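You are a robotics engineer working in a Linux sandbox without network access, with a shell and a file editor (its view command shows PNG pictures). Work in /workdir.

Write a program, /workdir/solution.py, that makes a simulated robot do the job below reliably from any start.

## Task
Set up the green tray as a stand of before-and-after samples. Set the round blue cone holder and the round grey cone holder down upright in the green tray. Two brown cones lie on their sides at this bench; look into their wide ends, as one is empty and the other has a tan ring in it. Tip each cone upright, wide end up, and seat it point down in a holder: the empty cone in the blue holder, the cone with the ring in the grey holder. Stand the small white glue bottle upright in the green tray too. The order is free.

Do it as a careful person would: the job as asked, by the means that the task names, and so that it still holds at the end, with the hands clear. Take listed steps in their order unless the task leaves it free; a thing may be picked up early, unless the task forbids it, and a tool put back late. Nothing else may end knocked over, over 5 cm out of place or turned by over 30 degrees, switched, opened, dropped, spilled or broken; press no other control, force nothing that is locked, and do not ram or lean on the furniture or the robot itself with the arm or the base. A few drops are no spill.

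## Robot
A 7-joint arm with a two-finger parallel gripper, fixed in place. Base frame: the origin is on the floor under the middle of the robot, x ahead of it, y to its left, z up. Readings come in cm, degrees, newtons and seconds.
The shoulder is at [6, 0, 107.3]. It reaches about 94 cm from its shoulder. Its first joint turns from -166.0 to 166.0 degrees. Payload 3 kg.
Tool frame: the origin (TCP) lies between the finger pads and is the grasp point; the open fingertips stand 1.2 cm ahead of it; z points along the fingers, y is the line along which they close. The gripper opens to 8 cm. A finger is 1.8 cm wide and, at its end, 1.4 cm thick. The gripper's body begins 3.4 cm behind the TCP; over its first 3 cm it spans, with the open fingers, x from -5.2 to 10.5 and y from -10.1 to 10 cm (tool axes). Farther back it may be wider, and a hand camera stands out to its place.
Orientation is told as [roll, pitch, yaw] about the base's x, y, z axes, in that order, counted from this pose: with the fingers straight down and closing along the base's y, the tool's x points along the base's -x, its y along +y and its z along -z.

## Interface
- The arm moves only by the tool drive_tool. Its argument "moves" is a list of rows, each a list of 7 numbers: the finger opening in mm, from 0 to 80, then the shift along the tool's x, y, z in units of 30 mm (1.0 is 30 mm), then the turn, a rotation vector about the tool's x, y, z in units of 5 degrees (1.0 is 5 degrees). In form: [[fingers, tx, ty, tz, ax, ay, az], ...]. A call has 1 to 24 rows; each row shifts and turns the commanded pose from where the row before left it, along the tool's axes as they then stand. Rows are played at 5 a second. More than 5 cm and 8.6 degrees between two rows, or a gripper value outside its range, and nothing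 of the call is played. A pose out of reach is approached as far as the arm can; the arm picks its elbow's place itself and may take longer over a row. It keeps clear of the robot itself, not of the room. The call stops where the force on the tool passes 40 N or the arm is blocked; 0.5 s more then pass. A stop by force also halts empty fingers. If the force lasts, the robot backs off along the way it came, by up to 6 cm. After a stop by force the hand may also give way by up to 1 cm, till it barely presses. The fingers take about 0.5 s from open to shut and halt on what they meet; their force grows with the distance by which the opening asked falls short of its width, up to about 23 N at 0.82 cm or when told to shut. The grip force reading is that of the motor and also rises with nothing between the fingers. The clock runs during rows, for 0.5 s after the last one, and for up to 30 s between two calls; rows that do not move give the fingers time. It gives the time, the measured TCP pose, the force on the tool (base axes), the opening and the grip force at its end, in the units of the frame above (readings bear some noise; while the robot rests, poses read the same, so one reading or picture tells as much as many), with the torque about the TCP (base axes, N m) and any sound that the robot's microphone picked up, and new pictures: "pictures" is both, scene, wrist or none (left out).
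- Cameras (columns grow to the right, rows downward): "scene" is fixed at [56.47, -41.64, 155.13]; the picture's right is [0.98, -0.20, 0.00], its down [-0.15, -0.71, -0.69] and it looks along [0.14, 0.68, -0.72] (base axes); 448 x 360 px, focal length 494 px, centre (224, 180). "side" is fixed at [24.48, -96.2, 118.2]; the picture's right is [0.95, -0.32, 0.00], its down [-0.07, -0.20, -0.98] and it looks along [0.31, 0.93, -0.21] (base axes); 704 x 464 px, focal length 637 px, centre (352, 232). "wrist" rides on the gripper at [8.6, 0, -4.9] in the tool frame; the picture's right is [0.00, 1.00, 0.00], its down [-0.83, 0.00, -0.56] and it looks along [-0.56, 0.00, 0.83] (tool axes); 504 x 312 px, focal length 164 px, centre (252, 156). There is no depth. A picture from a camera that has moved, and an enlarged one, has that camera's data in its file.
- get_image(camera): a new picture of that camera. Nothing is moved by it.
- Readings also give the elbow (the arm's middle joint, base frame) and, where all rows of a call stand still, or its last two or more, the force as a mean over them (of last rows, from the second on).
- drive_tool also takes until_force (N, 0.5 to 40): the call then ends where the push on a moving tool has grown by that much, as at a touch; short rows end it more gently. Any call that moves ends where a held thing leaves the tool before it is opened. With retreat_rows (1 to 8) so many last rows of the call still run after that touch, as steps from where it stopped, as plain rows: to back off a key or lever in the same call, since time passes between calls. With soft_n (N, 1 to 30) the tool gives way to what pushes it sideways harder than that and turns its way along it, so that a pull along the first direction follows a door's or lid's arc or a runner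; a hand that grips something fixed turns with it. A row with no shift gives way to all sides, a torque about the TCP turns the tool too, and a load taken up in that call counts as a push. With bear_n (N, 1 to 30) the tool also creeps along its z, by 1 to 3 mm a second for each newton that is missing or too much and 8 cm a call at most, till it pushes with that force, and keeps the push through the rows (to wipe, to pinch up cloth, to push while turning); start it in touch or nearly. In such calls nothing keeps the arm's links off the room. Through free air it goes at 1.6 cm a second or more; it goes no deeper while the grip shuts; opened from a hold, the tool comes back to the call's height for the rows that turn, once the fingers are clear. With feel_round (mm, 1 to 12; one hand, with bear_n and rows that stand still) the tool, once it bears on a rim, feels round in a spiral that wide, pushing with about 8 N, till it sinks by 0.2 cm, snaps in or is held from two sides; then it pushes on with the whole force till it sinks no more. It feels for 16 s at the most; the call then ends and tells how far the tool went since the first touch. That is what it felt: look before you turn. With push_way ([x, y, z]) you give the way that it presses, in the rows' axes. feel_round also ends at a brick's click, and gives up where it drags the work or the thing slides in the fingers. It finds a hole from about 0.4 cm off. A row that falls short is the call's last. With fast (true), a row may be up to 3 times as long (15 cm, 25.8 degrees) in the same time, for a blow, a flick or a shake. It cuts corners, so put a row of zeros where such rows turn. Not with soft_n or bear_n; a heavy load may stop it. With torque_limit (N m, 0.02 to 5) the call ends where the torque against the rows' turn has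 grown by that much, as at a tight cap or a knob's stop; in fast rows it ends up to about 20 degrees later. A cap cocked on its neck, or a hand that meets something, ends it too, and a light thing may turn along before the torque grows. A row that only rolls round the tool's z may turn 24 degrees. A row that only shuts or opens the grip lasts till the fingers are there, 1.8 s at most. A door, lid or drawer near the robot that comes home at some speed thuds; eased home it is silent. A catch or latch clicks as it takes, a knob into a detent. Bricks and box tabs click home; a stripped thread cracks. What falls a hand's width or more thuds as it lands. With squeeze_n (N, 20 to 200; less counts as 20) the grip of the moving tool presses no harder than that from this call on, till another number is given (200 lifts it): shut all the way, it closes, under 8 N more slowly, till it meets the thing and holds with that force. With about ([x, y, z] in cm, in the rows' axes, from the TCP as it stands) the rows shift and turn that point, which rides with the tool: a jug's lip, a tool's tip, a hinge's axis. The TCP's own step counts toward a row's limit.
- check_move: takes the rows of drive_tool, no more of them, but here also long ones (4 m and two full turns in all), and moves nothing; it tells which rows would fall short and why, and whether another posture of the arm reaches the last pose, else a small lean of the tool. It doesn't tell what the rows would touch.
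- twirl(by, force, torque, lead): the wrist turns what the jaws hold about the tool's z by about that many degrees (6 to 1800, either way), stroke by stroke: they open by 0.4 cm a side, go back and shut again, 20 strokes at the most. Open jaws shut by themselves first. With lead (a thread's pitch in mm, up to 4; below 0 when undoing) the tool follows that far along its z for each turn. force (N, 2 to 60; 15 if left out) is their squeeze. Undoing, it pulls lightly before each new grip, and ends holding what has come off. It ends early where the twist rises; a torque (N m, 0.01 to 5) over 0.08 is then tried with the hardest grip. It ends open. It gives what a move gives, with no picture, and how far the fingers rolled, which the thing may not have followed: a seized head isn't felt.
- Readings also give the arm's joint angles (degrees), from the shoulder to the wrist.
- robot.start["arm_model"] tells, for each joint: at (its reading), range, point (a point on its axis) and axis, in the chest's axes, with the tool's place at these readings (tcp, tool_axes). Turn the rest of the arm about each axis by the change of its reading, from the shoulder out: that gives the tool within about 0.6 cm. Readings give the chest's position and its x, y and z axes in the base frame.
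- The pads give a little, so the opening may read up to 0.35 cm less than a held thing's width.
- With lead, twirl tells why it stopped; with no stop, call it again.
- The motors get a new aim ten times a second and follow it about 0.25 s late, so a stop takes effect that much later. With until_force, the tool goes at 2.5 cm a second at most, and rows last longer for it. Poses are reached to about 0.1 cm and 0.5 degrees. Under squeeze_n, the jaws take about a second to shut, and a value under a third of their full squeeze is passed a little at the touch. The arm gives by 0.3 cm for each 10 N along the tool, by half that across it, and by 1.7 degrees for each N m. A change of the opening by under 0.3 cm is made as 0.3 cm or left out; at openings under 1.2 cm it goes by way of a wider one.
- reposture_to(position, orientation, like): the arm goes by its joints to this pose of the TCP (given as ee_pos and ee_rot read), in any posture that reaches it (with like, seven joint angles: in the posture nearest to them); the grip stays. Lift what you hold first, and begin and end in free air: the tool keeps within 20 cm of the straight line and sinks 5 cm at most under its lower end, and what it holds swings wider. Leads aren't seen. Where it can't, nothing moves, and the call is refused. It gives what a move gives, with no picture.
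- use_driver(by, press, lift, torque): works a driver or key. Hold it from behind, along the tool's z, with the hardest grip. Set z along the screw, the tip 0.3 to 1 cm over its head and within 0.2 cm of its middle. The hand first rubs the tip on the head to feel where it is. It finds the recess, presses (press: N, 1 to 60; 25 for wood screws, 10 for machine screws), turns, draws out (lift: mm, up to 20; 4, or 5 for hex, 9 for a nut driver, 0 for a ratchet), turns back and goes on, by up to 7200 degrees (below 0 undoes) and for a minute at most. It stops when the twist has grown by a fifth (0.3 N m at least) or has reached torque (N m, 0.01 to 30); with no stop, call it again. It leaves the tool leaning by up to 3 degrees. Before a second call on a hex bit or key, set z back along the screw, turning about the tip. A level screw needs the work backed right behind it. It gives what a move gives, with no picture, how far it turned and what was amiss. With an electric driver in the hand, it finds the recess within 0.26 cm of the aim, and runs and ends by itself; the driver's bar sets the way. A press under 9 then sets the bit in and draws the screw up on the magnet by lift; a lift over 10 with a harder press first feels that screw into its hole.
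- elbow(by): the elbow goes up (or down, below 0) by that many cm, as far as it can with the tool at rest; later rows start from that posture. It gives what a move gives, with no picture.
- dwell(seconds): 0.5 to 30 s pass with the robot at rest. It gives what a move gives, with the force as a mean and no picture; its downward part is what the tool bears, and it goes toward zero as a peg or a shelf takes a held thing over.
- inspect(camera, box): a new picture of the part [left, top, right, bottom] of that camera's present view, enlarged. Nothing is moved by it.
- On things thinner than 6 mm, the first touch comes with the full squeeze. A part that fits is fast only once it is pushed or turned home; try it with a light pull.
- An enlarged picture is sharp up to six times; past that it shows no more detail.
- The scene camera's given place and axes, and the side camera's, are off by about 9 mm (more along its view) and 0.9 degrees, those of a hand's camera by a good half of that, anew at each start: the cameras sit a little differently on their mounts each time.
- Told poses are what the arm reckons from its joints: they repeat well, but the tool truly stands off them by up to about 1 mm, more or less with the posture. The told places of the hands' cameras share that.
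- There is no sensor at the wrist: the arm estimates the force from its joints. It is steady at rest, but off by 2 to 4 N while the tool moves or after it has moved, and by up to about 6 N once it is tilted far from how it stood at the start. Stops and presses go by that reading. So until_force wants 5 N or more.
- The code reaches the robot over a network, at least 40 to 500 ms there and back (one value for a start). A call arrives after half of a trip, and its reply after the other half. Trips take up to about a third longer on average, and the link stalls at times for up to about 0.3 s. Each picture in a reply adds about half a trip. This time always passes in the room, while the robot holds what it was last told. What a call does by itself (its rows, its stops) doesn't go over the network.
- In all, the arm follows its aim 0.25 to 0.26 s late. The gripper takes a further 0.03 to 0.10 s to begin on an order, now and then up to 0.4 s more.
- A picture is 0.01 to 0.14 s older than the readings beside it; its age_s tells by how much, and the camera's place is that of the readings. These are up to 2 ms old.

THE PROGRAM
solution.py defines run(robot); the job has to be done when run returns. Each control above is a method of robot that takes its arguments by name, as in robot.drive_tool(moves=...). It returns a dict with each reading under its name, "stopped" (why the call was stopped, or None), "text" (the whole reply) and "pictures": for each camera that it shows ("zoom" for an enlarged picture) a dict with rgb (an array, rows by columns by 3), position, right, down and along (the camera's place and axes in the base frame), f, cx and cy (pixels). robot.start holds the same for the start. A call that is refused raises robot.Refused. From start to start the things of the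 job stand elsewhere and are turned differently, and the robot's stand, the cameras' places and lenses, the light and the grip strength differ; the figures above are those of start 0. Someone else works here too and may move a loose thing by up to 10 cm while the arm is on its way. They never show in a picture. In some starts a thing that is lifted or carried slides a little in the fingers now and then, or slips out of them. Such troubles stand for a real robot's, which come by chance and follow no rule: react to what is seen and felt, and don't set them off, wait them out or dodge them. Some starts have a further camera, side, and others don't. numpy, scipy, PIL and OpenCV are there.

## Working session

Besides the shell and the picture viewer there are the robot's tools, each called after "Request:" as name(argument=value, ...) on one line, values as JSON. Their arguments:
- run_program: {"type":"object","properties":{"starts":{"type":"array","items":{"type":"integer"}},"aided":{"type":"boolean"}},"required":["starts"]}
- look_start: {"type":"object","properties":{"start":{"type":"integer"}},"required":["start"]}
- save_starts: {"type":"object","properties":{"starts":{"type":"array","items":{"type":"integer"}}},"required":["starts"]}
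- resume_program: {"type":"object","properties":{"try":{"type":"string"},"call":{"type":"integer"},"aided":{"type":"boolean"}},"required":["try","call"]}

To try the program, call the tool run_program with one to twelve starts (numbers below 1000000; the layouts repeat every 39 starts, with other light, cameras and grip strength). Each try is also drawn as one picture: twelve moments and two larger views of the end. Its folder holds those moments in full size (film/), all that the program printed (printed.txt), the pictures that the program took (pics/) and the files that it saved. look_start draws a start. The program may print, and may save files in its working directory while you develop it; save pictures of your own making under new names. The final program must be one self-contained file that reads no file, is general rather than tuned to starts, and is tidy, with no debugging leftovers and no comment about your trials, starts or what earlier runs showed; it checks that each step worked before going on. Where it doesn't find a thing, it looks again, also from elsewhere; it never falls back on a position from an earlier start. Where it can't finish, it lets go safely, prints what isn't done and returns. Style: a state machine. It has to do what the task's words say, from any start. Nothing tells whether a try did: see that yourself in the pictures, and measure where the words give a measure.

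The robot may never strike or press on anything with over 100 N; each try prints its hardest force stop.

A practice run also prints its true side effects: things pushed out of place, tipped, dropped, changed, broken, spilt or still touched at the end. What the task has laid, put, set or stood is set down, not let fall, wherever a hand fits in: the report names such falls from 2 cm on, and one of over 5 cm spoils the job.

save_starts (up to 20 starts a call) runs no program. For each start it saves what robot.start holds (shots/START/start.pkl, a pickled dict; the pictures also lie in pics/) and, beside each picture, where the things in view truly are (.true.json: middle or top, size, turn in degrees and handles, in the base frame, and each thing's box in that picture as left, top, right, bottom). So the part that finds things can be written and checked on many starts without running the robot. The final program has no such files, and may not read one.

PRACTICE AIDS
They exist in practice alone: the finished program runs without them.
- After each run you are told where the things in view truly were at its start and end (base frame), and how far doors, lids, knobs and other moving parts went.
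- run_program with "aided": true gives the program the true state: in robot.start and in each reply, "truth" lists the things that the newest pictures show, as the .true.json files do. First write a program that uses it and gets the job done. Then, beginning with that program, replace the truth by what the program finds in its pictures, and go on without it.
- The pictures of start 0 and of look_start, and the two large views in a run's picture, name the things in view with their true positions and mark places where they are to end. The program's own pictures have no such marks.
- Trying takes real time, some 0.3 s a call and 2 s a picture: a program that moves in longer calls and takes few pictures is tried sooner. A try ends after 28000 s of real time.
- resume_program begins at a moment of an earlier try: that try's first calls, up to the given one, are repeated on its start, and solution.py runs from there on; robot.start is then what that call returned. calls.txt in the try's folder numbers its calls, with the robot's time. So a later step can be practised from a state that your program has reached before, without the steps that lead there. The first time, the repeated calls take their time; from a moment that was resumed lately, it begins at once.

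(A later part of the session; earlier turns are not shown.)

```bash
cd /workdir && cat src/e_plan.py
```

```text
# ---------------------------------------------------------------- grips

@dataclass
class Grips:
    """Tool poses in a thing's frame, by kind and by copy. The copies of one kind differ by a
    turn about the thing's axis that makes no difference to where it is set down."""
    poses: np.ndarray
    turns: np.ndarray       # of the copies
    cost: np.ndarray
    risk: np.ndarray        # of losing the thing, if it is to go further than a short, low shift

    def only(self, kinds):
        return Grips(self.poses[kinds], self.turns, self.cost[kinds], self.risk[kinds])


def clear_grips(shape, poses, cost, risk, copy_turns):
    poses = turn("z", copy_turns) @ poses[:, None]
    way_in = [HAND_BODY.gaps(poses.reshape(-1, 4, 4) @ shift(z=-back), shape.points) for back in (0, 2, 4)]
    cost = cost[:, None] + 0.3 * crowding(np.min(way_in, 0), 0.25, 1.0).reshape(poses.shape[:2])
    return Grips(poses, copy_turns, cost, risk).only(np.isfinite(cost).any(1))


def side_grips(shape, flats, stances, turns, copy_turns):
    """Grips square across a thing's axis, best on its flats. A stance is the tool's tilt from that
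    axis, the TCP's height, and how far the TCP stays short of the axis."""
    stance, bearing, flip = grid(np.arange(len(stances)), turns, [0.0, 180.0])
    tilt, height, short = np.array(stances)[stance].T
    poses = (turn("z", bearing) @ shift(-short, 0.0, height) @ turn("y", -tilt)
             @ FINGERS_DOWN @ turn("z", flip))
    shallow = np.maximum(short - PAD_MIDDLE, 0.0)
    cost = 0.01 * tilt + 5.0 * shallow + excess(height, 5.0, 2.0)
    grips = clear_grips(shape, poses, cost, np.where(shallow < 0.2, excess(height, 5.0, 1.0), np.inf), copy_turns)
    askew = np.radians(heading(grips.poses[..., :3, 1]) - 90.0)
    grips.cost += 0.8 * np.sin(askew * flats / 2) ** 2
    return grips


def rim_grips():
    """Grips on two opposite flats of a cone, with the pads astride the rim of its mouth."""
    tilt, flip = grid([24.0, 32.0, 40.0, 48.0, 55.0, 62.0, 71.0], [0.0, 180.0])
    poses = (shift(-1.05, 0.0, CONE_LENGTH - 0.1) @ turn("y", -tilt) @ FINGERS_DOWN
             @ turn("z", flip) @ shift(z=-PAD_MIDDLE))
    return clear_grips(CONE, poses, ((tilt - 40.0) / 25.0) ** 2, np.zeros(len(tilt)), np.arange(6) * 60.0)


GRIP_WIDTHS = {HOLDER: (4.0, 6.6), CONE: (5.6, 7.6), BOTTLE: (0.8, 3.9)}     # openings that mean a hold


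@cache
def grips_for(shape):
    if shape is CONE:
        return rim_grips()
    if shape is HOLDER:
        stances = [(0, 3.7, 0.0), (12, 3.7, 0.05), (24, 3.9, 0.1), (34, 4.1, 0.2), (44, 4.3, 0.3),
                   (55, 4.0, 0.3), (75, 3.5, 0.3), (95, 3.3, 0.3)]
        stances += itertools.product((34, 42, 50), (4.9,), (0.5, 0.8, 1.05))
        return side_grips(HOLDER, 6, stances, np.arange(4) * 15.0, np.arange(6) * 60.0)
    stances = [*itertools.product((32, 40, 48, 56), (3.6, 4.3), (0.2,)),
               (63, 4.4, 0.47), (72, 4.6, 0.47), (80, 7.2, 0.45),           # for a bottle that lies
               *itertools.product((36, 44, 52), (4.6,), (0.45, 0.8)),       # for one at the end of reach
               *itertools.product((26, 38, 50), (7.5,), (0.2, 0.6))]        # on its cap
    return side_grips(BOTTLE, 2, stances, [0.0], np.arange(24) * 15.0)


@cache
def lying_grips():
    """Grips from above across a bottle that lies on its side, leaning either way along it."""
    stances = list(itertools.product(range(45, 136, 9), (1.4, 3.0, 4.4, 6.9), (0.5, 0.95)))
    return side_grips(BOTTLE, 2, stances, [-90.0], np.zeros(1))


# ---------------------------------------------------------------- the job

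SHAPES = {"green tray": TRAY, "grey holder": HOLDER, "blue holder": HOLDER, "glue bottle": BOTTLE,
          "ring cone": CONE, "empty cone": CONE, "first cone": CONE, "second cone": CONE}
COLOURS = {"green tray": GREEN, "grey holder": GREY, "blue holder": BLUE, "glue bottle": WHITE,
           **{name: BROWN for name, shape in SHAPES.items() if shape is CONE}}
SEATS = {"ring cone": "grey holder", "empty cone": "blue holder"}
JOBS = ("grey holder", "ring cone", "blue holder", "empty cone", "glue bottle")
SPOTS = box([-5.6, 0.0, 5.6], [-8.2, 0.0, 8.2], [TRAY_FLOOR])
LIFT = 1.0
MOST_TRIES = 10                         # for each thing
REGRIP_COST, RELAY_COST, UNDONE_COST = 4.0, 12.0, 100.0
EASY_REACH = 86.0                       # from the shoulder, seen from above
HOOK_DEPTH = 1.8                        # of a cone's point in the holder that it tows


class Scene:
    """Where the things of the job are, and the points of the furniture round them."""

    def __init__(self):
        self.poses = {}
        self.furniture = np.empty((0, 3))
        self.bench = np.empty((0, 2))       # points known to lie on the bench
        self.failures = []                  # tool poses that did not work out
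        self.tries = Counter()              # how often the hand has gone for each thing
        self.fallen = set()                 # things that have slipped and not been set down since

    def doubt(self, tools):
        """What tool poses cost more for being like those that failed."""
        cost = np.zeros(tools.shape[:-2])
        for failed in self.failures:
            local = inverse(failed) @ tools
            cost += 4.0 * ((np.linalg.norm(local[..., :3, 3], axis=-1) < 2.0)
                           & (np.trace(local, axis1=-2, axis2=-1) > 3.85))
        return cost

    def supposing(self, name, pose):
        """The scene as it would be with a thing at another pose."""
        scene = copy.copy(self)
        scene.poses = {**self.poses, name: pose}
        return scene

    def things(self, *without):
        return [(SHAPES[name], pose) for name, pose in self.poses.items() if name not in without]

    def middle(self, name):
        return SHAPES[name].middle_at(self.poses[name])

    def points(self, *without):
        return np.vstack([self.furniture] + [apply(pose, shape.points) for shape, pose in self.things(*without)])

    def in_tray(self, points):
        local = apply(inverse(self.poses["green tray"]), points)
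        return np.all(np.abs(local[..., :2]) < TRAY_INNER + 0.5, -1)

    def floor(self, points):
        return BENCH_Z + TRAY_FLOOR * self.in_tray(points)

    def spots(self, origin):
        """Places in the tray for an upright thing, each turned to face the shoulder. They lie away
        from its origin, so that a thing that has fallen into the tray isn't left where it fell."""
        points = apply(self.poses["green tray"], SPOTS)
        points = points[np.linalg.norm(points - origin[:3, 3], axis=1) > 6.0]
        return shift(*points.T) @ turn("z", polar(points)[1])

    def free_places(self, name, pose):
        """Some poses on free bench for a thing to rest as it does at a pose, and their costs."""
        shape = SHAPES[name]
        middle, edges = shape.middle_at(pose), ConvexHull(self.bench).equations
        spots = middle + box(*[np.arange(-30.0, 30.1, 3.0)] * 2, [0.0])
        inside = -(spots[:, :2] @ edges[:, :2].T + edges[:, 2]).max(1)
        spots = spots[(inside > 0.5 * shape.radius) & ~self.in_tray(spots)]
        turns = [0.0] if lean(pose) < 10 else np.arange(-150.0, 181.0, 30.0)
        spot, angle = grid(np.arange(len(spots)), turns)
        places = (shift(*spots[spot].T) @ turn("z", angle) @ shift(*-middle)
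                  @ shift(z=BENCH_Z - shape.lowest(pose)) @ pose)
        cost = (crowding(shape.gaps(places, self.points(name)), 1.5, 3.0)
                + excess(polar(spots[spot])[0], 76.0, 5.0) + 0.08 * np.linalg.norm(spots[spot] - middle, axis=1))
        order = np.argsort(cost)[:min(14 * len(turns), np.isfinite(cost).sum())]
        return places[order], cost[order]

    def headroom(self, name, pose):
        """How high a thing at a pose is over the bench or the tray's floor."""
        return SHAPES[name].lowest(pose) - self.floor(pose[None, :3, 3])[0]

    def at_rest(self, name, pose):
        """Where a thing comes to rest on the bench or the tray's floor if it is let go at a pose."""
        if SHAPES[name] is CONE:
            pose = shift(*CONE.middle_at(pose)) @ resting(CONE, 90.0 - CONE_SLOPE, heading(pose[:3, 2]) + 90.0)
        elif lean(pose) < 20:
            pose = pose @ twist(-swing_and_twist(pose)[0])
        return shift(z=-self.headroom(name, pose)) @ pose

    def is_lying_bottle(self, name):
        return SHAPES[name] is BOTTLE and lean(self.poses[name]) > 45

    def is_covered(self, name):
        """Whether this is a holder with its cone in it."""
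        return any(holder == name and self.is_done(cone) for cone, holder in SEATS.items())

    def is_done(self, name):
        pose = self.poses.get(name)
        if pose is None or name in self.fallen:
            return False
        if name not in SEATS:
            foot = pose[None, :3, 3]
            return bool(self.in_tray(foot)[0] and lean(pose) < 4 and foot[0, 2] < self.floor(foot)[0] + 0.5)
        if not self.is_done(SEATS[name]):
            return False
        point = (inverse(self.poses[SEATS[name]]) @ pose)[:3, 3]
        return bool(np.hypot(*point[:2]) < 1.0 and point[2] < CONE_SEAT + 0.8 and lean(pose) < 7)


@dataclass
class Move:
    """Take a thing from its origin with a grip (the tool in its frame) and set it down at a goal."""
    name: str
    origin: np.ndarray
    grip: np.ndarray
    goal: np.ndarray
    final: bool                 # the goal is in the tray, not a place to grip the thing anew
    pull: np.ndarray = None     # for a cone that is to hook its holder at the goal and tow it this way

    @property
    def over_goal(self):
        """The tool's pose before it lowers the thing; an upright cone has to clear its holder."""
        over_holder = self.name in SEATS and (self.final or self.pull is not None)
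        return shift(z=HOLDER_HEIGHT + 1.0 if over_holder else 1.5) @ self.goal @ self.grip

    def slid_to(self, grip):
        """The move after the thing has slid in the fingers. The tool's pose at the origin stays."""
        return replace(self, origin=self.origin @ self.grip @ inverse(grip), grip=grip)

    def back(self, scene):
        """The move that puts the thing back where it was."""
        rise = max(-scene.headroom(self.name, self.origin), 0.0)
        return Move(self.name, self.origin, self.grip, shift(z=rise) @ self.origin, False)


class Options:
    """The ways to pick one thing up and to set it down at any of some targets."""

    def __init__(self, scene, name, targets, fixed, final=True, grips=None):
        self.scene, self.name, self.targets, self.final = scene, name, targets, final
        self.grips, pose = grips or grips_for(SHAPES[name]), scene.poses[name]
        tools = pose @ self.grips.poses
        self.picks = Stances(tools, scene.floor(pose[None, :3, 3]), fixed, self.grips.cost + scene.doubt(tools))
        tools = targets[:, None, None] @ self.grips.poses
        cost = scene.doubt(tools) + (self.grips.risk[:, None] if final else 0.0)
        self.places = Stances(tools, scene.floor(targets[:, :3, 3])[:, None, None], fixed, cost)

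    def crowding(self, other, pose):
        """What the picks and the places cost more with another thing at that pose."""
        points = apply(pose, SHAPES[other].points)
        places = self.places.crowding(points)
        if other != SEATS.get(self.name):
            places += crowding(SHAPES[self.name].gaps(self.targets, points), 0.8, 3.0)[:, None, None]
        return self.picks.crowding(points), places

    def best_move(self, picks, places):
        """The cheapest pair of a pick and a place that has a route between them."""
        rolling = np.abs(self.picks.roll[:, :, None] - self.places.roll[:, :, None])
        cost = picks[:, :, None] + places[:, :, None] + 0.008 * rolling
        points = self.scene.points(self.name)
        for _ in range(6):
            target, kind, pick, place = np.unravel_index(cost.argmin(), cost.shape)
            if np.isinf(cost[target, kind, pick, place]):
                break
            grip = self.grips.poses[kind, pick]
            goal = self.places.tools[target, kind, place] @ inverse(grip)
            move = Move(self.name, self.scene.poses[self.name], grip, goal, self.final)
            if routes(shift(z=LIFT) @ self.picks.tools[kind, pick], self.picks.roll[kind, pick],
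                      move.over_goal, points, SHAPES[self.name], inverse(grip)):
                return move
            cost += 1.0 * ((np.abs(self.picks.roll - self.picks.roll[kind, pick]) < 45)[:, :, None]
                           & (np.abs(self.places.roll - self.places.roll[target, kind, place]) < 45)[:, :, None])
            cost[target, kind, pick, place] = np.inf
        return None


class Planner:
    """Finds the order, the spots in the tray and the grips that leave the most room throughout."""

    def __init__(self, scene):
        self.scene = scene
        self.names = [name for name in JOBS if name in scene.poses]
        workable = [name for name in self.names if scene.is_done(name) or scene.tries[name] < MOST_TRIES]
        self.open = [name for name in workable if not scene.is_done(name) and SEATS.get(name, name) in workable]
        fixed = scene.points(*self.open)

        # A thing's place 0 is where it is; a cone's place n + 1 is the seat in its holder's place n.
        self.places, self.options = {}, {}
        for name in self.names:
            targets = np.empty((0, 4, 4))
            if name in self.open:
                targets = (self.places[SEATS[name]] @ shift(z=CONE_SEAT) if name in SEATS
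                           else scene.spots(scene.poses[name]))
                self.options[name] = Options(scene, name, targets, fixed)
            self.places[name] = np.vstack([scene.poses[name][None], targets])
        self.struck = set()     # things with their targets, or with None for a shift, that have no route
        self.memory = {}

    @remembered
    def crowding(self, name, other, place):
        return self.options[name].crowding(other, self.places[other][place])

    def costs(self, name, state):
        """The costs of picks and places, with each thing at the place that the state gives."""
        picks, places = self.options[name].picks.cost, self.options[name].places.cost
        for other, place in zip(self.names, state):
            if other != name:
                more = self.crowding(name, other, place)
                picks, places = picks + more[0], places + more[1]
        return picks, places

    def steps(self, state):
        """Each possible next step: the cost to the job's end, the thing, its target, and if it goes direct."""
        at = dict(zip(self.names, state))
        waiting = [name for name in self.open if at[name] == 0]
        for name in waiting:
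            if SEATS.get(name) in waiting:
                continue
            picks, places = self.costs(name, state)
            direct = (picks.min(1) + places.min(2)).min(1)
            first_pick = min(picks.min(), RELAY_COST) if self.scene.is_lying_bottle(name) else picks.min()
            regripped = (first_pick + REGRIP_COST * (1 + self.scene.tries[name] / 2)
                         + (places + self.options[name].grips.cost.min(1, keepdims=True)).min((1, 2)))
            for target in [at[SEATS[name]]] if name in SEATS else range(len(direct)):
                if np.isfinite(regripped[target]):
                    rest = self.least_cost(tuple({**at, name: target + 1}.values()))
                    if (name, target) not in self.struck:
                        yield direct[target] + rest, name, target, True
                    if (name, None) not in self.struck:
                        yield regripped[target] + rest, name, target, False

    @remembered
    def least_cost(self, state):
        waiting = sum(name in self.open and place == 0 for name, place in zip(self.names, state))
        return min([UNDONE_COST * waiting] + [step[0] for step in self.steps(state)])

    def next_move(self):
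        """The first move of the cheapest plan. A step with no route is struck out, and the plan is made anew."""
        state = (0,) * len(self.names)
        for cone, holder in SEATS.items():
            if cone in self.open and holder in self.open and np.isinf(self.options[holder].picks.cost.min()):
                move = self.tow_move(cone, holder, self.costs(cone, state)[0])
                if move:
                    return move
        for _ in range(20):
            cost, name, target, direct = min(self.steps(state), default=(np.inf, None, None, None))
            if np.isinf(cost):
                break
            picks, places = self.costs(name, state)
            if direct:
                only = np.where(np.arange(len(places)) == target, 0.0, np.inf)[:, None, None]
                move = self.options[name].best_move(picks, places + only)
            else:
                move = shift_move(self.scene, name, places[target].min(1)) or relay_move(self.scene, name)
            if move:
                return move
            self.struck.add((name, target if direct else None))
            self.memory.pop("least_cost", None)
        return None

    def tow_move(self, cone, holder, picks):
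        """Hook a holder that is out of reach with the point of its cone, to draw it nearer."""
        pose = self.scene.poses[holder]
        radius, bearing = polar(pose[:3, 3])
        if radius < EASY_REACH + 2.0 or lean(pose) > 10.0:
            return None
        slant, spin = grid([0.0, 7.0, 14.0, 21.0, 28.0], [-20.0, 0.0, 20.0])
        hooks = (from_polar(radius, bearing, BENCH_Z + HOLDER_HEIGHT - HOOK_DEPTH)
                 @ turn("z", bearing) @ turn("y", -slant) @ turn("z", spin))
        options = Options(self.scene, cone, hooks, self.scene.points(cone), final=False)
        cost, points = options.places.cost + (slant[:, None, None] / 10.0) ** 2, self.scene.points(cone, holder)
        for reach, aside in itertools.product((EASY_REACH, EASY_REACH + 2.0), (0.0, 2.0, -2.0, 4.0, -4.0)):
            way = straight(np.eye(4), from_polar(reach, bearing + aside, pose[2, 3]) @ shift(*-pose[:3, 3]))
            if HOLDER.gaps(way @ pose, self.scene.points(holder)).min() > 1.0:
                towing = [Stances(pull @ options.places.tools, BENCH_Z, points, cost).cost for pull in way]
                move = options.best_move(picks, np.max(towing, 0))
                if move:
                    return replace(move, pull=way[-1])
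        return None


def shift_move(scene, name, onward=0.0):
    """Lay a cone or stand another thing on free bench, where it can be gripped well for the way on."""
    pose = scene.poses[name]
    if name not in SEATS and lean(pose) > 10:
        pose = shift(*pose[:3, 3])
    targets, cost = scene.free_places(name, pose)
    if not len(targets):
        return None
    options = Options(scene, name, targets, scene.points(name), final=False)
    places = options.places.cost
    cost = cost + ((places + options.grips.cost).min(2) + onward).min(1)
    return options.best_move(options.picks.cost, places + cost[:, None, None])


def relay_move(scene, name):
    """Lay a toppled bottle down anew, nearer and turned so that it can be stood up from there.
    The fingers may come down askew to it, since they turn it square as they shut."""
    if not scene.is_lying_bottle(name):
        return None
    pose, points = scene.poses[name], scene.points(name)
    targets, cost = scene.free_places(name, pose)
    if not len(targets):
        return None
    onward, grips = grips_for(BOTTLE), lying_grips()
    cost += Stances(targets[:, None, None] @ onward.poses, BENCH_Z, points, onward.cost).cost.min((1, 2))
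    kinds, skews = grid(np.arange(len(grips.poses)), [0.0, 20.0, -20.0, 40.0, -40.0])
    tools = pose @ grips.poses[kinds, 0]
    tools[:, :3, :3] = (turn("z", skews) @ tools)[:, :3, :3]
    picks = grips.cost[kinds, 0] + (skews / 20.0) ** 2 + scene.doubt(tools)
    picks = Stances(tools, scene.floor(pose[None, :3, 3]), scene.points(), picks).cost
    for k in np.argsort(picks)[:min(10, np.isfinite(picks).sum())]:
        squared = scene.supposing(name, tools[k] @ inverse(grips.poses[kinds[k], 0]))
        options = Options(squared, name, targets, points, False, grips.only([kinds[k]]))
        move = options.best_move(options.picks.cost, options.places.cost + cost[:, None, None])
        if move and shift_move(scene.supposing(name, move.goal), name):
            return move
        if move:
            cost += 2.0 * (dot(targets[:, :3, 2], move.goal[:3, 2]) > 0.95)
    return None


def set_downs(scene, move):
    """Ways to set down a thing that is in the hand: as planned if that still fits, else at
    another good place, else back where it was, else on free bench."""
    name, back = move.name, move.back(scene)

    def best_of(moves, cost):
        goals = np.array([other.goal for other in moves])
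        gaps = SHAPES[name].gaps(goals, scene.points(name, SEATS.get(name)))
        cost = cost + crowding(gaps, 0.4, 2.0) + scene.doubt(goals @ move.grip)
        cost = Stances(goals @ move.grip, scene.floor(goals[:, :3, 3]), scene.points(name), cost).cost
        return [moves[k] for k in np.argsort(cost)[:6] if np.isfinite(cost[k])]

    places = move.goal[None]
    if move.final and name in SEATS:
        places = scene.poses[SEATS[name]][None] @ shift(z=CONE_SEAT) if scene.is_done(SEATS[name]) else []
    elif move.final:
        places = scene.spots(move.origin)
    elif move.pull is not None:
        offset = (scene.poses[SEATS[name]] - move.goal)[:2, 3]
        places = shift(*offset) @ places if np.linalg.norm(offset) < 1.5 else []
    turns = grips_for(SHAPES[name]).turns if move.final else [0.0]
    moves = [replace(move, goal=goal) for place in places for goal in place @ turn("z", turns)]
    cost = [np.dot(difference(other.goal, move.goal), [0.4, 0.03]) for other in moves]
    yield from best_of(moves + [back], np.array(cost + [20.0]))

    places, cost = scene.free_places(name, back.goal)
    if len(places):
        yield from best_of([replace(back, goal=place) for place in places], cost)
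```

```bash
cd /workdir && cat src/h_job.py src/f_arm.py
```

```text
# ---------------------------------------------------------------- the state machine

State = Enum("State", "SURVEY IDENTIFY PLAN APPROACH GRASP CARRY TOW PLACE SEARCH REVIEW LEAVE")
LOOKING_HEIGHT = BENCH_Z + 32.0
LAST_LOOK = 5.0                         # how far before a grip the hand stops to look again
UNTOLD_CONES = ("first cone", "second cone")
MOST_STEPS = 180


def station(radius, bearing, spin=0.0, back=0.0):
    """A tool pose high over the bench. With no spin the camera looks away from the robot."""
    return from_polar(radius, bearing, LOOKING_HEIGHT) @ turn("z", bearing + spin) @ shift(x=-back) @ FINGERS_DOWN


class Job:
    """Each state is a method that does one step and returns the next state."""

    def __init__(self, robot):
        self.robot, self.arm, self.scene = robot, Arm(robot), Scene()
        self.eyes = Eyes(robot, self.arm, self.scene)
        self.move = None                # the move under way
        self.holding = False
        self.adjustments = 0            # made to the move under way
        self.lost = {}                  # things to look for, and the points at which to look first
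        self.reviewed = False
        self.stations, self.surveyed = [], []

    def run(self):
        state = State.SURVEY
        for _ in range(MOST_STEPS):
            try:
                state = getattr(self, state.name.lower())()
            except self.robot.Refused as refusal:
                print(f"The robot refused a call: {refusal}")
                state = State.CARRY if self.holding else State.PLAN if self.scene.poses else State.LEAVE
            if state is State.LEAVE:
                break
        self.leave()

    # ---- looking

    def go(self, goal):
        """Travel with an empty hand. A twisted arm is first set right in the free air over the tray."""
        arm, points = self.arm, self.scene.points()
        if not arm.is_twisted() and arm.travel(goal, points):
            return True
        if not arm.is_twisted() or "green tray" not in self.scene.poses:
            return False
        over_tray = self.tray_stations([0.0])[0]
        arm.travel(over_tray, points)
        arm.untwist(over_tray)
        return arm.travel(goal, points)

    def look_from(self, poses, enlarged=False):
        """Pictures from each of the poses that the arm can get to."""
        views = []
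        for pose in poses:
            if self.go(pose):
                views += self.eyes.look(enlarged)
        return views

    def look_at(self, point, direction):
        for pose in viewpoints(point, direction, self.eyes.mount, self.scene.points())[:4]:
            views = self.look_from([pose])
            if views:
                return views
        return []

    def tray_stations(self, spins):
        return [station(*polar(self.scene.middle("green tray")), spin, 3.5) for spin in spins]

    def find_tray(self):
        """Place the tray roughly, then look at it from three sides. Returns those pictures."""
        start = self.robot.start["pictures"]
        sweep_round = (self.look_from([station(52.0, bearing)]) for bearing in (0, 45, 90, -45, -90))
        for views in itertools.chain([[View(start["scene"])]], sweep_round):
            looks, tray = [], rough_tray(views) if views else None
            for spin in (90.0, 0.0, -90.0):
                if tray is not None:
                    self.scene.poses["green tray"] = tray
                    looks += self.look_from(self.tray_stations([spin]))
                    tray = rough_tray(looks) if looks else None
            if tray is not None:
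                self.scene.poses["green tray"] = tray
                return looks
        self.scene.poses.pop("green tray", None)
        return []

    def survey(self):
        """Find the tray, the camera's true place on the hand, the loose things and the furniture."""
        scene, eyes = self.scene, self.eyes
        views = self.find_tray()
        if not views:
            return State.LEAVE
        eyes.calibrate_on_tray(views)
        bearing = polar(scene.middle("green tray"))[1]

        beside = {side: from_polar(*grid(np.arange(60.0, 90.0, 2.0), bearing + side * np.arange(15.0, 32.0)),
                                   BENCH_Z)[:, :3, 3] for side in (-1, 1)}
        side = max(beside, key=lambda side: mean_likeness(views, WHITE, beside[side])[0].mean())
        eyes.balance(views, beside[side])
        self.stations = [station(62.0, bearing + side * offset) for offset in (19.0, 38.0, 55.0, -19.0, -38.0)]
        views += self.look_from(self.stations[:2], enlarged=True)
        missing = ["blue holder", *UNTOLD_CONES, "grey holder", "glue bottle"]
        for _ in range(2):
            missing = [name for name in missing if not eyes.find(name, views, WHOLE_BENCH, doubt=0.12)]
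            eyes.calibrate(views, (0.5, 0.3, 0.2))
        scene.furniture = find_furniture(views, scene.things())
        for name in missing:
            self.look_for(name, eyes.hunches[name][:3])
        scene.bench = np.vstack([apply(pose, shape.corners[shape.corners[:, 2] == 0])[:, :2]
                                 for shape, pose in scene.things()])
        self.surveyed = views
        return State.IDENTIFY

    def identify(self):
        """Look into the cones' wide ends to tell the one with the ring from the empty one."""
        scene, evidence, moved = self.scene, {}, False
        for name in [name for name in UNTOLD_CONES if name in scene.poses]:
            for aside in (0.0, 40.0, -40.0):
                pose = scene.poses[name]
                mouth = apply(pose, CONE_LENGTH * UP[None])[0]
                views = self.look_at(mouth, turn("z", aside)[:3, :3] @ pose[:3, 2] + 0.5 * UP)
                sight = self.eyes.track(name, views, closely=True) if views else Sight.HIDDEN
                self.surveyed += views
                moved |= sight in (Sight.MOVED, Sight.GONE)
                if sight is Sight.GONE and not self.look_for(name, [scene.middle(name)]):
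                    break
                lightness = self.eyes.ring_evidence(name, views) if sight in (Sight.SAME, Sight.MOVED) else None
                if lightness is not None:
                    evidence[name] = lightness
                    break
        if not moved:
            self.eyes.calibrate(self.surveyed, (0.3, 0.2))
        self.surveyed = []
        darker_first = sorted(UNTOLD_CONES, key=lambda name: evidence.get(name, 0.0))
        for name, kind in zip(darker_first, ("empty cone", "ring cone")):
            if evidence and name in scene.poses:
                scene.poses[kind] = scene.poses.pop(name)
        return State.PLAN

    def look_for(self, name, points):
        """Look round each of some points from several sides, and then over the whole bench."""
        scene, eyes, handled = self.scene, self.eyes, bool(self.scene.tries)
        if name == "green tray":
            views = self.look_from(self.tray_stations((0.0, -90.0)))
            tray = rough_tray(views) if views else None
            if tray is not None:
                scene.poses[name] = refine(TRAY, tray, views, scene.things(name), spans=(2.0, 1.0, 0.3)).pose
            return tray is not None
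        scene.poses.pop(name, None)
        for point in points:
            (radius, bearing), views = polar(point), []
            for spins in ((0.0, -80.0), (80.0, 160.0)):
                poses = [shift(z=-7.0) @ station(min(radius, 74.0), bearing, spin, 6.0) for spin in spins]
                views += self.look_from(poses)
                if views and eyes.find(name, views, tiles_round(point, 20.0), disturbed=handled):
                    return True
        views = self.look_from(self.tray_stations([0.0]))
        for stations in (self.stations[:2], self.stations[2:]):
            views += self.look_from(stations, enlarged=True)
            if views and eyes.find(name, views, WHOLE_BENCH, doubt=0.05, disturbed=handled):
                return True
        return False

    def check_scene(self, views, closely):
        """Compare the pictures with the scene. Notes what is lost, and tells whether anything changed."""
        changed = False
        for name in sorted(self.scene.poses, key=lambda name: (name not in closely, name not in SEATS)):
            if not (self.holding and name == self.move.name or self.scene.is_covered(name)):
                sight = self.eyes.track(name, views, name in closely)
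                changed |= sight in (Sight.MOVED, Sight.GONE)
                if sight is Sight.GONE:
                    self.lost[name] = [self.scene.middle(name)]
        return changed

    def search(self):
        """Look for one of the lost things. None of them is trusted to be where it was."""
        for name in set(self.lost) - {"green tray"}:
            self.scene.poses.pop(name, None)
        name = next(iter(self.lost))
        if not self.look_for(name, self.lost.pop(name)):
            print(f"The {name} is not to be found.")
        return State.PLAN

    # ---- moving things

    def plan(self):
        if self.lost:
            return State.SEARCH
        self.move = Planner(self.scene).next_move()
        if self.move is None:
            return State.LEAVE if self.reviewed else State.REVIEW
        self.scene.tries[self.move.name] += 1
        self.reviewed, self.adjustments = False, 0
        return State.APPROACH

    def approach(self):
        """Hover in front of the thing and make sure of its place."""
        pick = self.move.origin @ self.move.grip
        if not self.go(pick @ shift(z=-HOVER)):
            self.scene.failures.append(pick)
            return State.PLAN
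        return State.GRASP if self.aim() else State.PLAN

    def aim(self):
        """Look at the thing that is to be gripped and correct the move. Tells whether it still holds."""
        move, before = self.move, self.scene.poses[self.move.name]
        if self.check_scene(self.eyes.look(), closely=[move.name]):
            return False
        pose, grip = self.scene.poses[move.name] @ inverse(before) @ move.origin, move.grip
        if SHAPES[move.name] is not CONE and lean(pose) < 10:
            grip = inverse(pose) @ shift(*(pose - move.origin)[:3, 3]) @ move.origin @ move.grip
        self.move = replace(move, origin=pose, grip=grip, goal=move.goal @ move.grip @ inverse(grip))
        return True

    def grasp(self):
        """Come in along the fingers, look once more, and grip."""
        arm = self.arm
        pick = self.move.origin @ self.move.grip
        blocked = arm.move_to(pick @ shift(z=-LAST_LOOK), 2.0)
        if not blocked and not self.aim():
            arm.move_to(pick @ shift(z=-HOVER), 2.0)
            return State.PLAN
        pick = self.move.origin @ self.move.grip
        blocked = blocked or arm.move_to(pick @ shift(z=-LAST_LOOK + 0.5)) or arm.move_to(pick, until_force=14.0)
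        if not blocked and arm.is_at(pick, 0.35, 3.0):
            arm.set_fingers(0.0)
            self.holding = self.has_hold()
            if self.holding:
                arm.move_to(shift(z=LIFT) @ pick, 0.5)
                return State.CARRY
        self.scene.failures.append(pick)
        return self.let_go()

    def has_hold(self):
        """Whether the opening fits the grip. If not, the thing may still hang by a narrower part."""
        least, most = GRIP_WIDTHS[SHAPES[self.move.name]]
        return least < self.arm.opening < most

    def carry(self):
        """Check the thing in the fingers and the place for it, and bring it over that place."""
        arm, scene, name = self.arm, self.scene, self.move.name
        if not self.has_hold():
            return self.dropped() if arm.is_empty() else State.PLACE
        views = self.eyes.look()
        self.move = self.move.slid_to(self.eyes.grip_now(name, self.move.grip, views))
        scene.poses[name] = arm.pose @ inverse(self.move.grip)
        near_goal = arm.is_at(self.move.over_goal, 5.0, 40.0)
        self.check_scene(views, closely=[SEATS.get(name)] if near_goal else [])
        self.adjustments += 1
        if self.adjustments > 8:
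            return State.PLACE
        needs_target = self.move.final or self.move.pull is not None
        if needs_target and (SEATS.get(name) in self.lost or "green tray" in self.lost):
            self.move = self.move.back(scene)
        for move in set_downs(scene, self.move):
            self.move = move
            if arm.is_at(move.over_goal, 1.2, 6.0):
                arm.move_to(move.over_goal, 0.5)
                return State.PLACE if move.pull is None else State.TOW
            before = arm.pose
            arrived = arm.travel(move.over_goal, scene.points(name), SHAPES[name], inverse(move.grip))
            if arrived or not self.has_hold():
                return State.CARRY
            scene.failures.append(move.goal @ move.grip)
            if not arm.is_at(before):
                return State.CARRY
        return State.PLACE

    def tow(self):
        """Dip the cone's point into its holder, draw that nearer, and take the cone back."""
        arm, move, holder = self.arm, self.move, SEATS[self.move.name]
        hooked = move.goal @ move.grip
        if not arm.move_to(hooked, 1.0, until_force=8.0):
            arm.move_to(move.pull @ hooked, 0.5, until_force=14.0)
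        self.scene.poses[holder] = shift(*(arm.pose - hooked)[:2, 3]) @ self.scene.poses[holder]
        self.lost[holder] = [self.scene.middle(holder)]
        arm.move_to(shift(z=HOOK_DEPTH + 3.0) @ arm.pose, 0.5)
        self.move, self.adjustments = move.back(self.scene), 0
        return State.CARRY

    def place(self):
        """Lower the thing till it bears on what is under it, and let go."""
        arm, shape = self.arm, SHAPES[self.move.name]
        held = inverse(self.move.grip)
        rest_z = self.move.goal[2, 3]
        if not arm.is_at(self.move.over_goal, 1.5, 8.0):
            rest_z = (arm.pose @ held)[2, 3] - shape.lowest(arm.pose @ held) + BENCH_Z
        for force in (6.0, 9.0):
            height = (arm.pose @ held)[2, 3] - rest_z
            arm.move_to(shift(z=-height - 2.2) @ arm.pose, 1.0, until_force=force)
            if not self.has_hold() and arm.is_empty():
                return self.dropped()
            if (arm.pose @ held)[2, 3] - rest_z < 0.4:
                break
        pose, goal, name = arm.pose @ held, self.move.goal, self.move.name
        if difference(pose, self.move.origin)[0] < 2.0:
            self.scene.failures.append(arm.pose)
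        seated = name in SEATS and self.move.final and difference(pose, goal)[0] < 2.0
        self.scene.fallen.discard(name)
        self.scene.poses[name] = goal if seated else self.scene.at_rest(name, pose)
        return self.let_go()

    def let_go(self):
        """Open the fingers, back off and see where the thing is."""
        self.arm.set_fingers(FULL_OPENING)
        self.holding = False
        self.arm.move_to(self.arm.pose @ shift(z=-HOVER), 2.0)
        self.check_scene(self.eyes.look(), closely=[self.move.name])
        return State.PLAN

    def dropped(self):
        """The thing has left the fingers: rise clear of it and look for it."""
        arm, name = self.arm, self.move.name
        print(f"The {name} slipped out of the fingers.")
        self.lost[name] = [arm.pose[:3, 3]]
        self.scene.fallen.add(name)
        self.holding = False
        arm.move_to(shift(z=max(BENCH_Z + 18.0 - arm.pose[2, 3], 2.0)) @ arm.pose)
        arm.set_fingers(FULL_OPENING)
        self.scene.poses.pop(name)
        return State.PLAN

    # ---- ending

    def review(self):
        """Look over the tray from two sides to see that all stands as it should. Whatever
        doesn't is searched for once more, in case it was taken for something else."""
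        scene = self.scene
        self.reviewed = True
        scene.fallen.clear()
        views = self.look_from(self.tray_stations((0.0, -90.0)))
        if views:
            self.check_scene(views, closely=list(scene.poses))
        for name in JOBS:
            if name not in scene.poses:
                self.lost[name] = [scene.middle("green tray")]
            elif not scene.is_done(name) and (name not in SEATS or scene.is_done(SEATS[name])):
                self.lost.setdefault(name, [])
        return State.PLAN

    def leave(self):
        if self.holding:
            self.place()
        if self.arm.pose[2, 3] < BENCH_Z + 20.0:
            self.arm.move_to(shift(z=BENCH_Z + 22.0 - self.arm.pose[2, 3]) @ self.arm.pose)
        undone = [name for name in JOBS if "green tray" not in self.scene.poses or not self.scene.is_done(name)]
        print("Not in place: " + ", ".join(undone) if undone else "The stand of samples is set up.")


def run(robot):
    Job(robot).run()


# ---------------------------------------------------------------- the arm

FELL_SHORT = "the arm fell short"


class Arm:
    """Moves the tool along lists of poses and keeps the latest readings."""
    ROWS = 24

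    def __init__(self, robot):
        self.robot = robot
        self.ordered = FULL_OPENING
        self.note(robot.start)

    def note(self, reply):
        roll, pitch, yaw = reply["ee_rot"]
        self.pose = (shift(*reply["ee_pos"]) @ turn("z", yaw) @ turn("y", pitch) @ turn("x", roll)
                     @ FINGERS_DOWN)
        self.opening, self.joints = reply["opening"], reply["joint angles"]
        self.roll = self.joints[6] + self.joints[4] * np.cos(np.radians(self.joints[5]))
        return reply["stopped"]

    def rows(self, way):
        steps = inverse(np.vstack([self.pose[None], way[:-1]])) @ way
        turns = Rotation.from_matrix(steps[:, :3, :3]).as_rotvec(degrees=True)
        return np.column_stack([np.full(len(way), 10 * self.ordered), steps[:, :3, 3] / 3, turns / 5]).tolist()

    def is_at(self, goal, distance=0.5, angle=2.0):
        return bool(np.all(np.less(difference(self.pose, goal), (distance, angle))))

    def follow(self, way, **options):
        """Drive through the poses and come to rest. Tells why the arm stopped early, if it did."""
        way = np.vstack([way, way[-1:], way[-1:]])
        while len(way):
            way = np.vstack([straight(self.pose, way[0], 4.0)[:-1], way])
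            stopped = self.note(self.robot.drive_tool(moves=self.rows(way[:self.ROWS]), **options))
            if stopped:
                return stopped
            if not self.is_at(way[:self.ROWS][-1], 3.0, 12.0):
                return FELL_SHORT
            way = way[self.ROWS:]
        return None

    def move_to(self, goal, step=1.5, **options):
        return self.follow(np.vstack([straight(self.pose, goal, step)[:-1], goal[None]]), **options)

    def reaches(self, way):
        """Whether the arm can follow the poses, going by their first stretch and by a sample of them all."""
        parts = [way[:self.ROWS]]
        if len(way) > self.ROWS:
            parts.append(way[np.linspace(0, len(way) - 1, self.ROWS).astype(int)])
        try:
            return all("every row is in reach" in self.robot.check_move(moves=self.rows(part))["text"]
                       for part in parts)
        except self.robot.Refused:
            return False

    def travel(self, goal, points, *load):
        """Go to a pose by a route that keeps clear of the points. Tells whether the arm got there.
        If a joint comes to its end on the way, the arm goes back the way it came."""
        if self.is_at(goal):
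            return True
        start = self.pose
        way = next(filter(self.reaches, routes(start, self.roll, goal, points, *load)[:8]), None)
        if way is None:
            return False
        stopped = self.follow(way)
        if stopped == FELL_SHORT:
            got_to = np.argmin([np.dot(difference(self.pose, pose), [1.0, 0.3]) for pose in way])
            self.follow(np.vstack([way[:got_to][::-1], start[None]]))
        return not stopped and self.is_at(goal, 1.0, 4.0)

    def is_twisted(self):
        """Whether the upper arm or the wrist has rolled over, which leaves the joints little room."""
        return abs(self.joints[2]) > 100.0 or (abs(self.joints[4]) > 100.0 and self.joints[5] < 10.0)

    def untwist(self, goal):
        """Go to a pose by the joints, and take the plain posture there. This needs free air all round."""
        plain = [polar(goal[:3, 3])[1], 20.0, 0.0, 95.0, 0.0, 65.0, Postures(goal[None]).roll[0]]
        angles = Rotation.from_matrix((goal @ inverse(FINGERS_DOWN))[:3, :3]).as_euler("xyz", degrees=True)
        self.note(self.robot.reposture_to(position=goal[:3, 3].tolist(), orientation=angles.tolist(),
                                          like=np.array(plain).tolist()))

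    def is_empty(self):
        """Whether the fingers, once they have come to rest, are shut on nothing."""
        self.set_fingers(0.0)
        return self.opening < 0.1

    def set_fingers(self, opening):
        self.ordered = opening
        self.note(self.robot.drive_tool(moves=self.rows(np.array([self.pose] * 3))))
```

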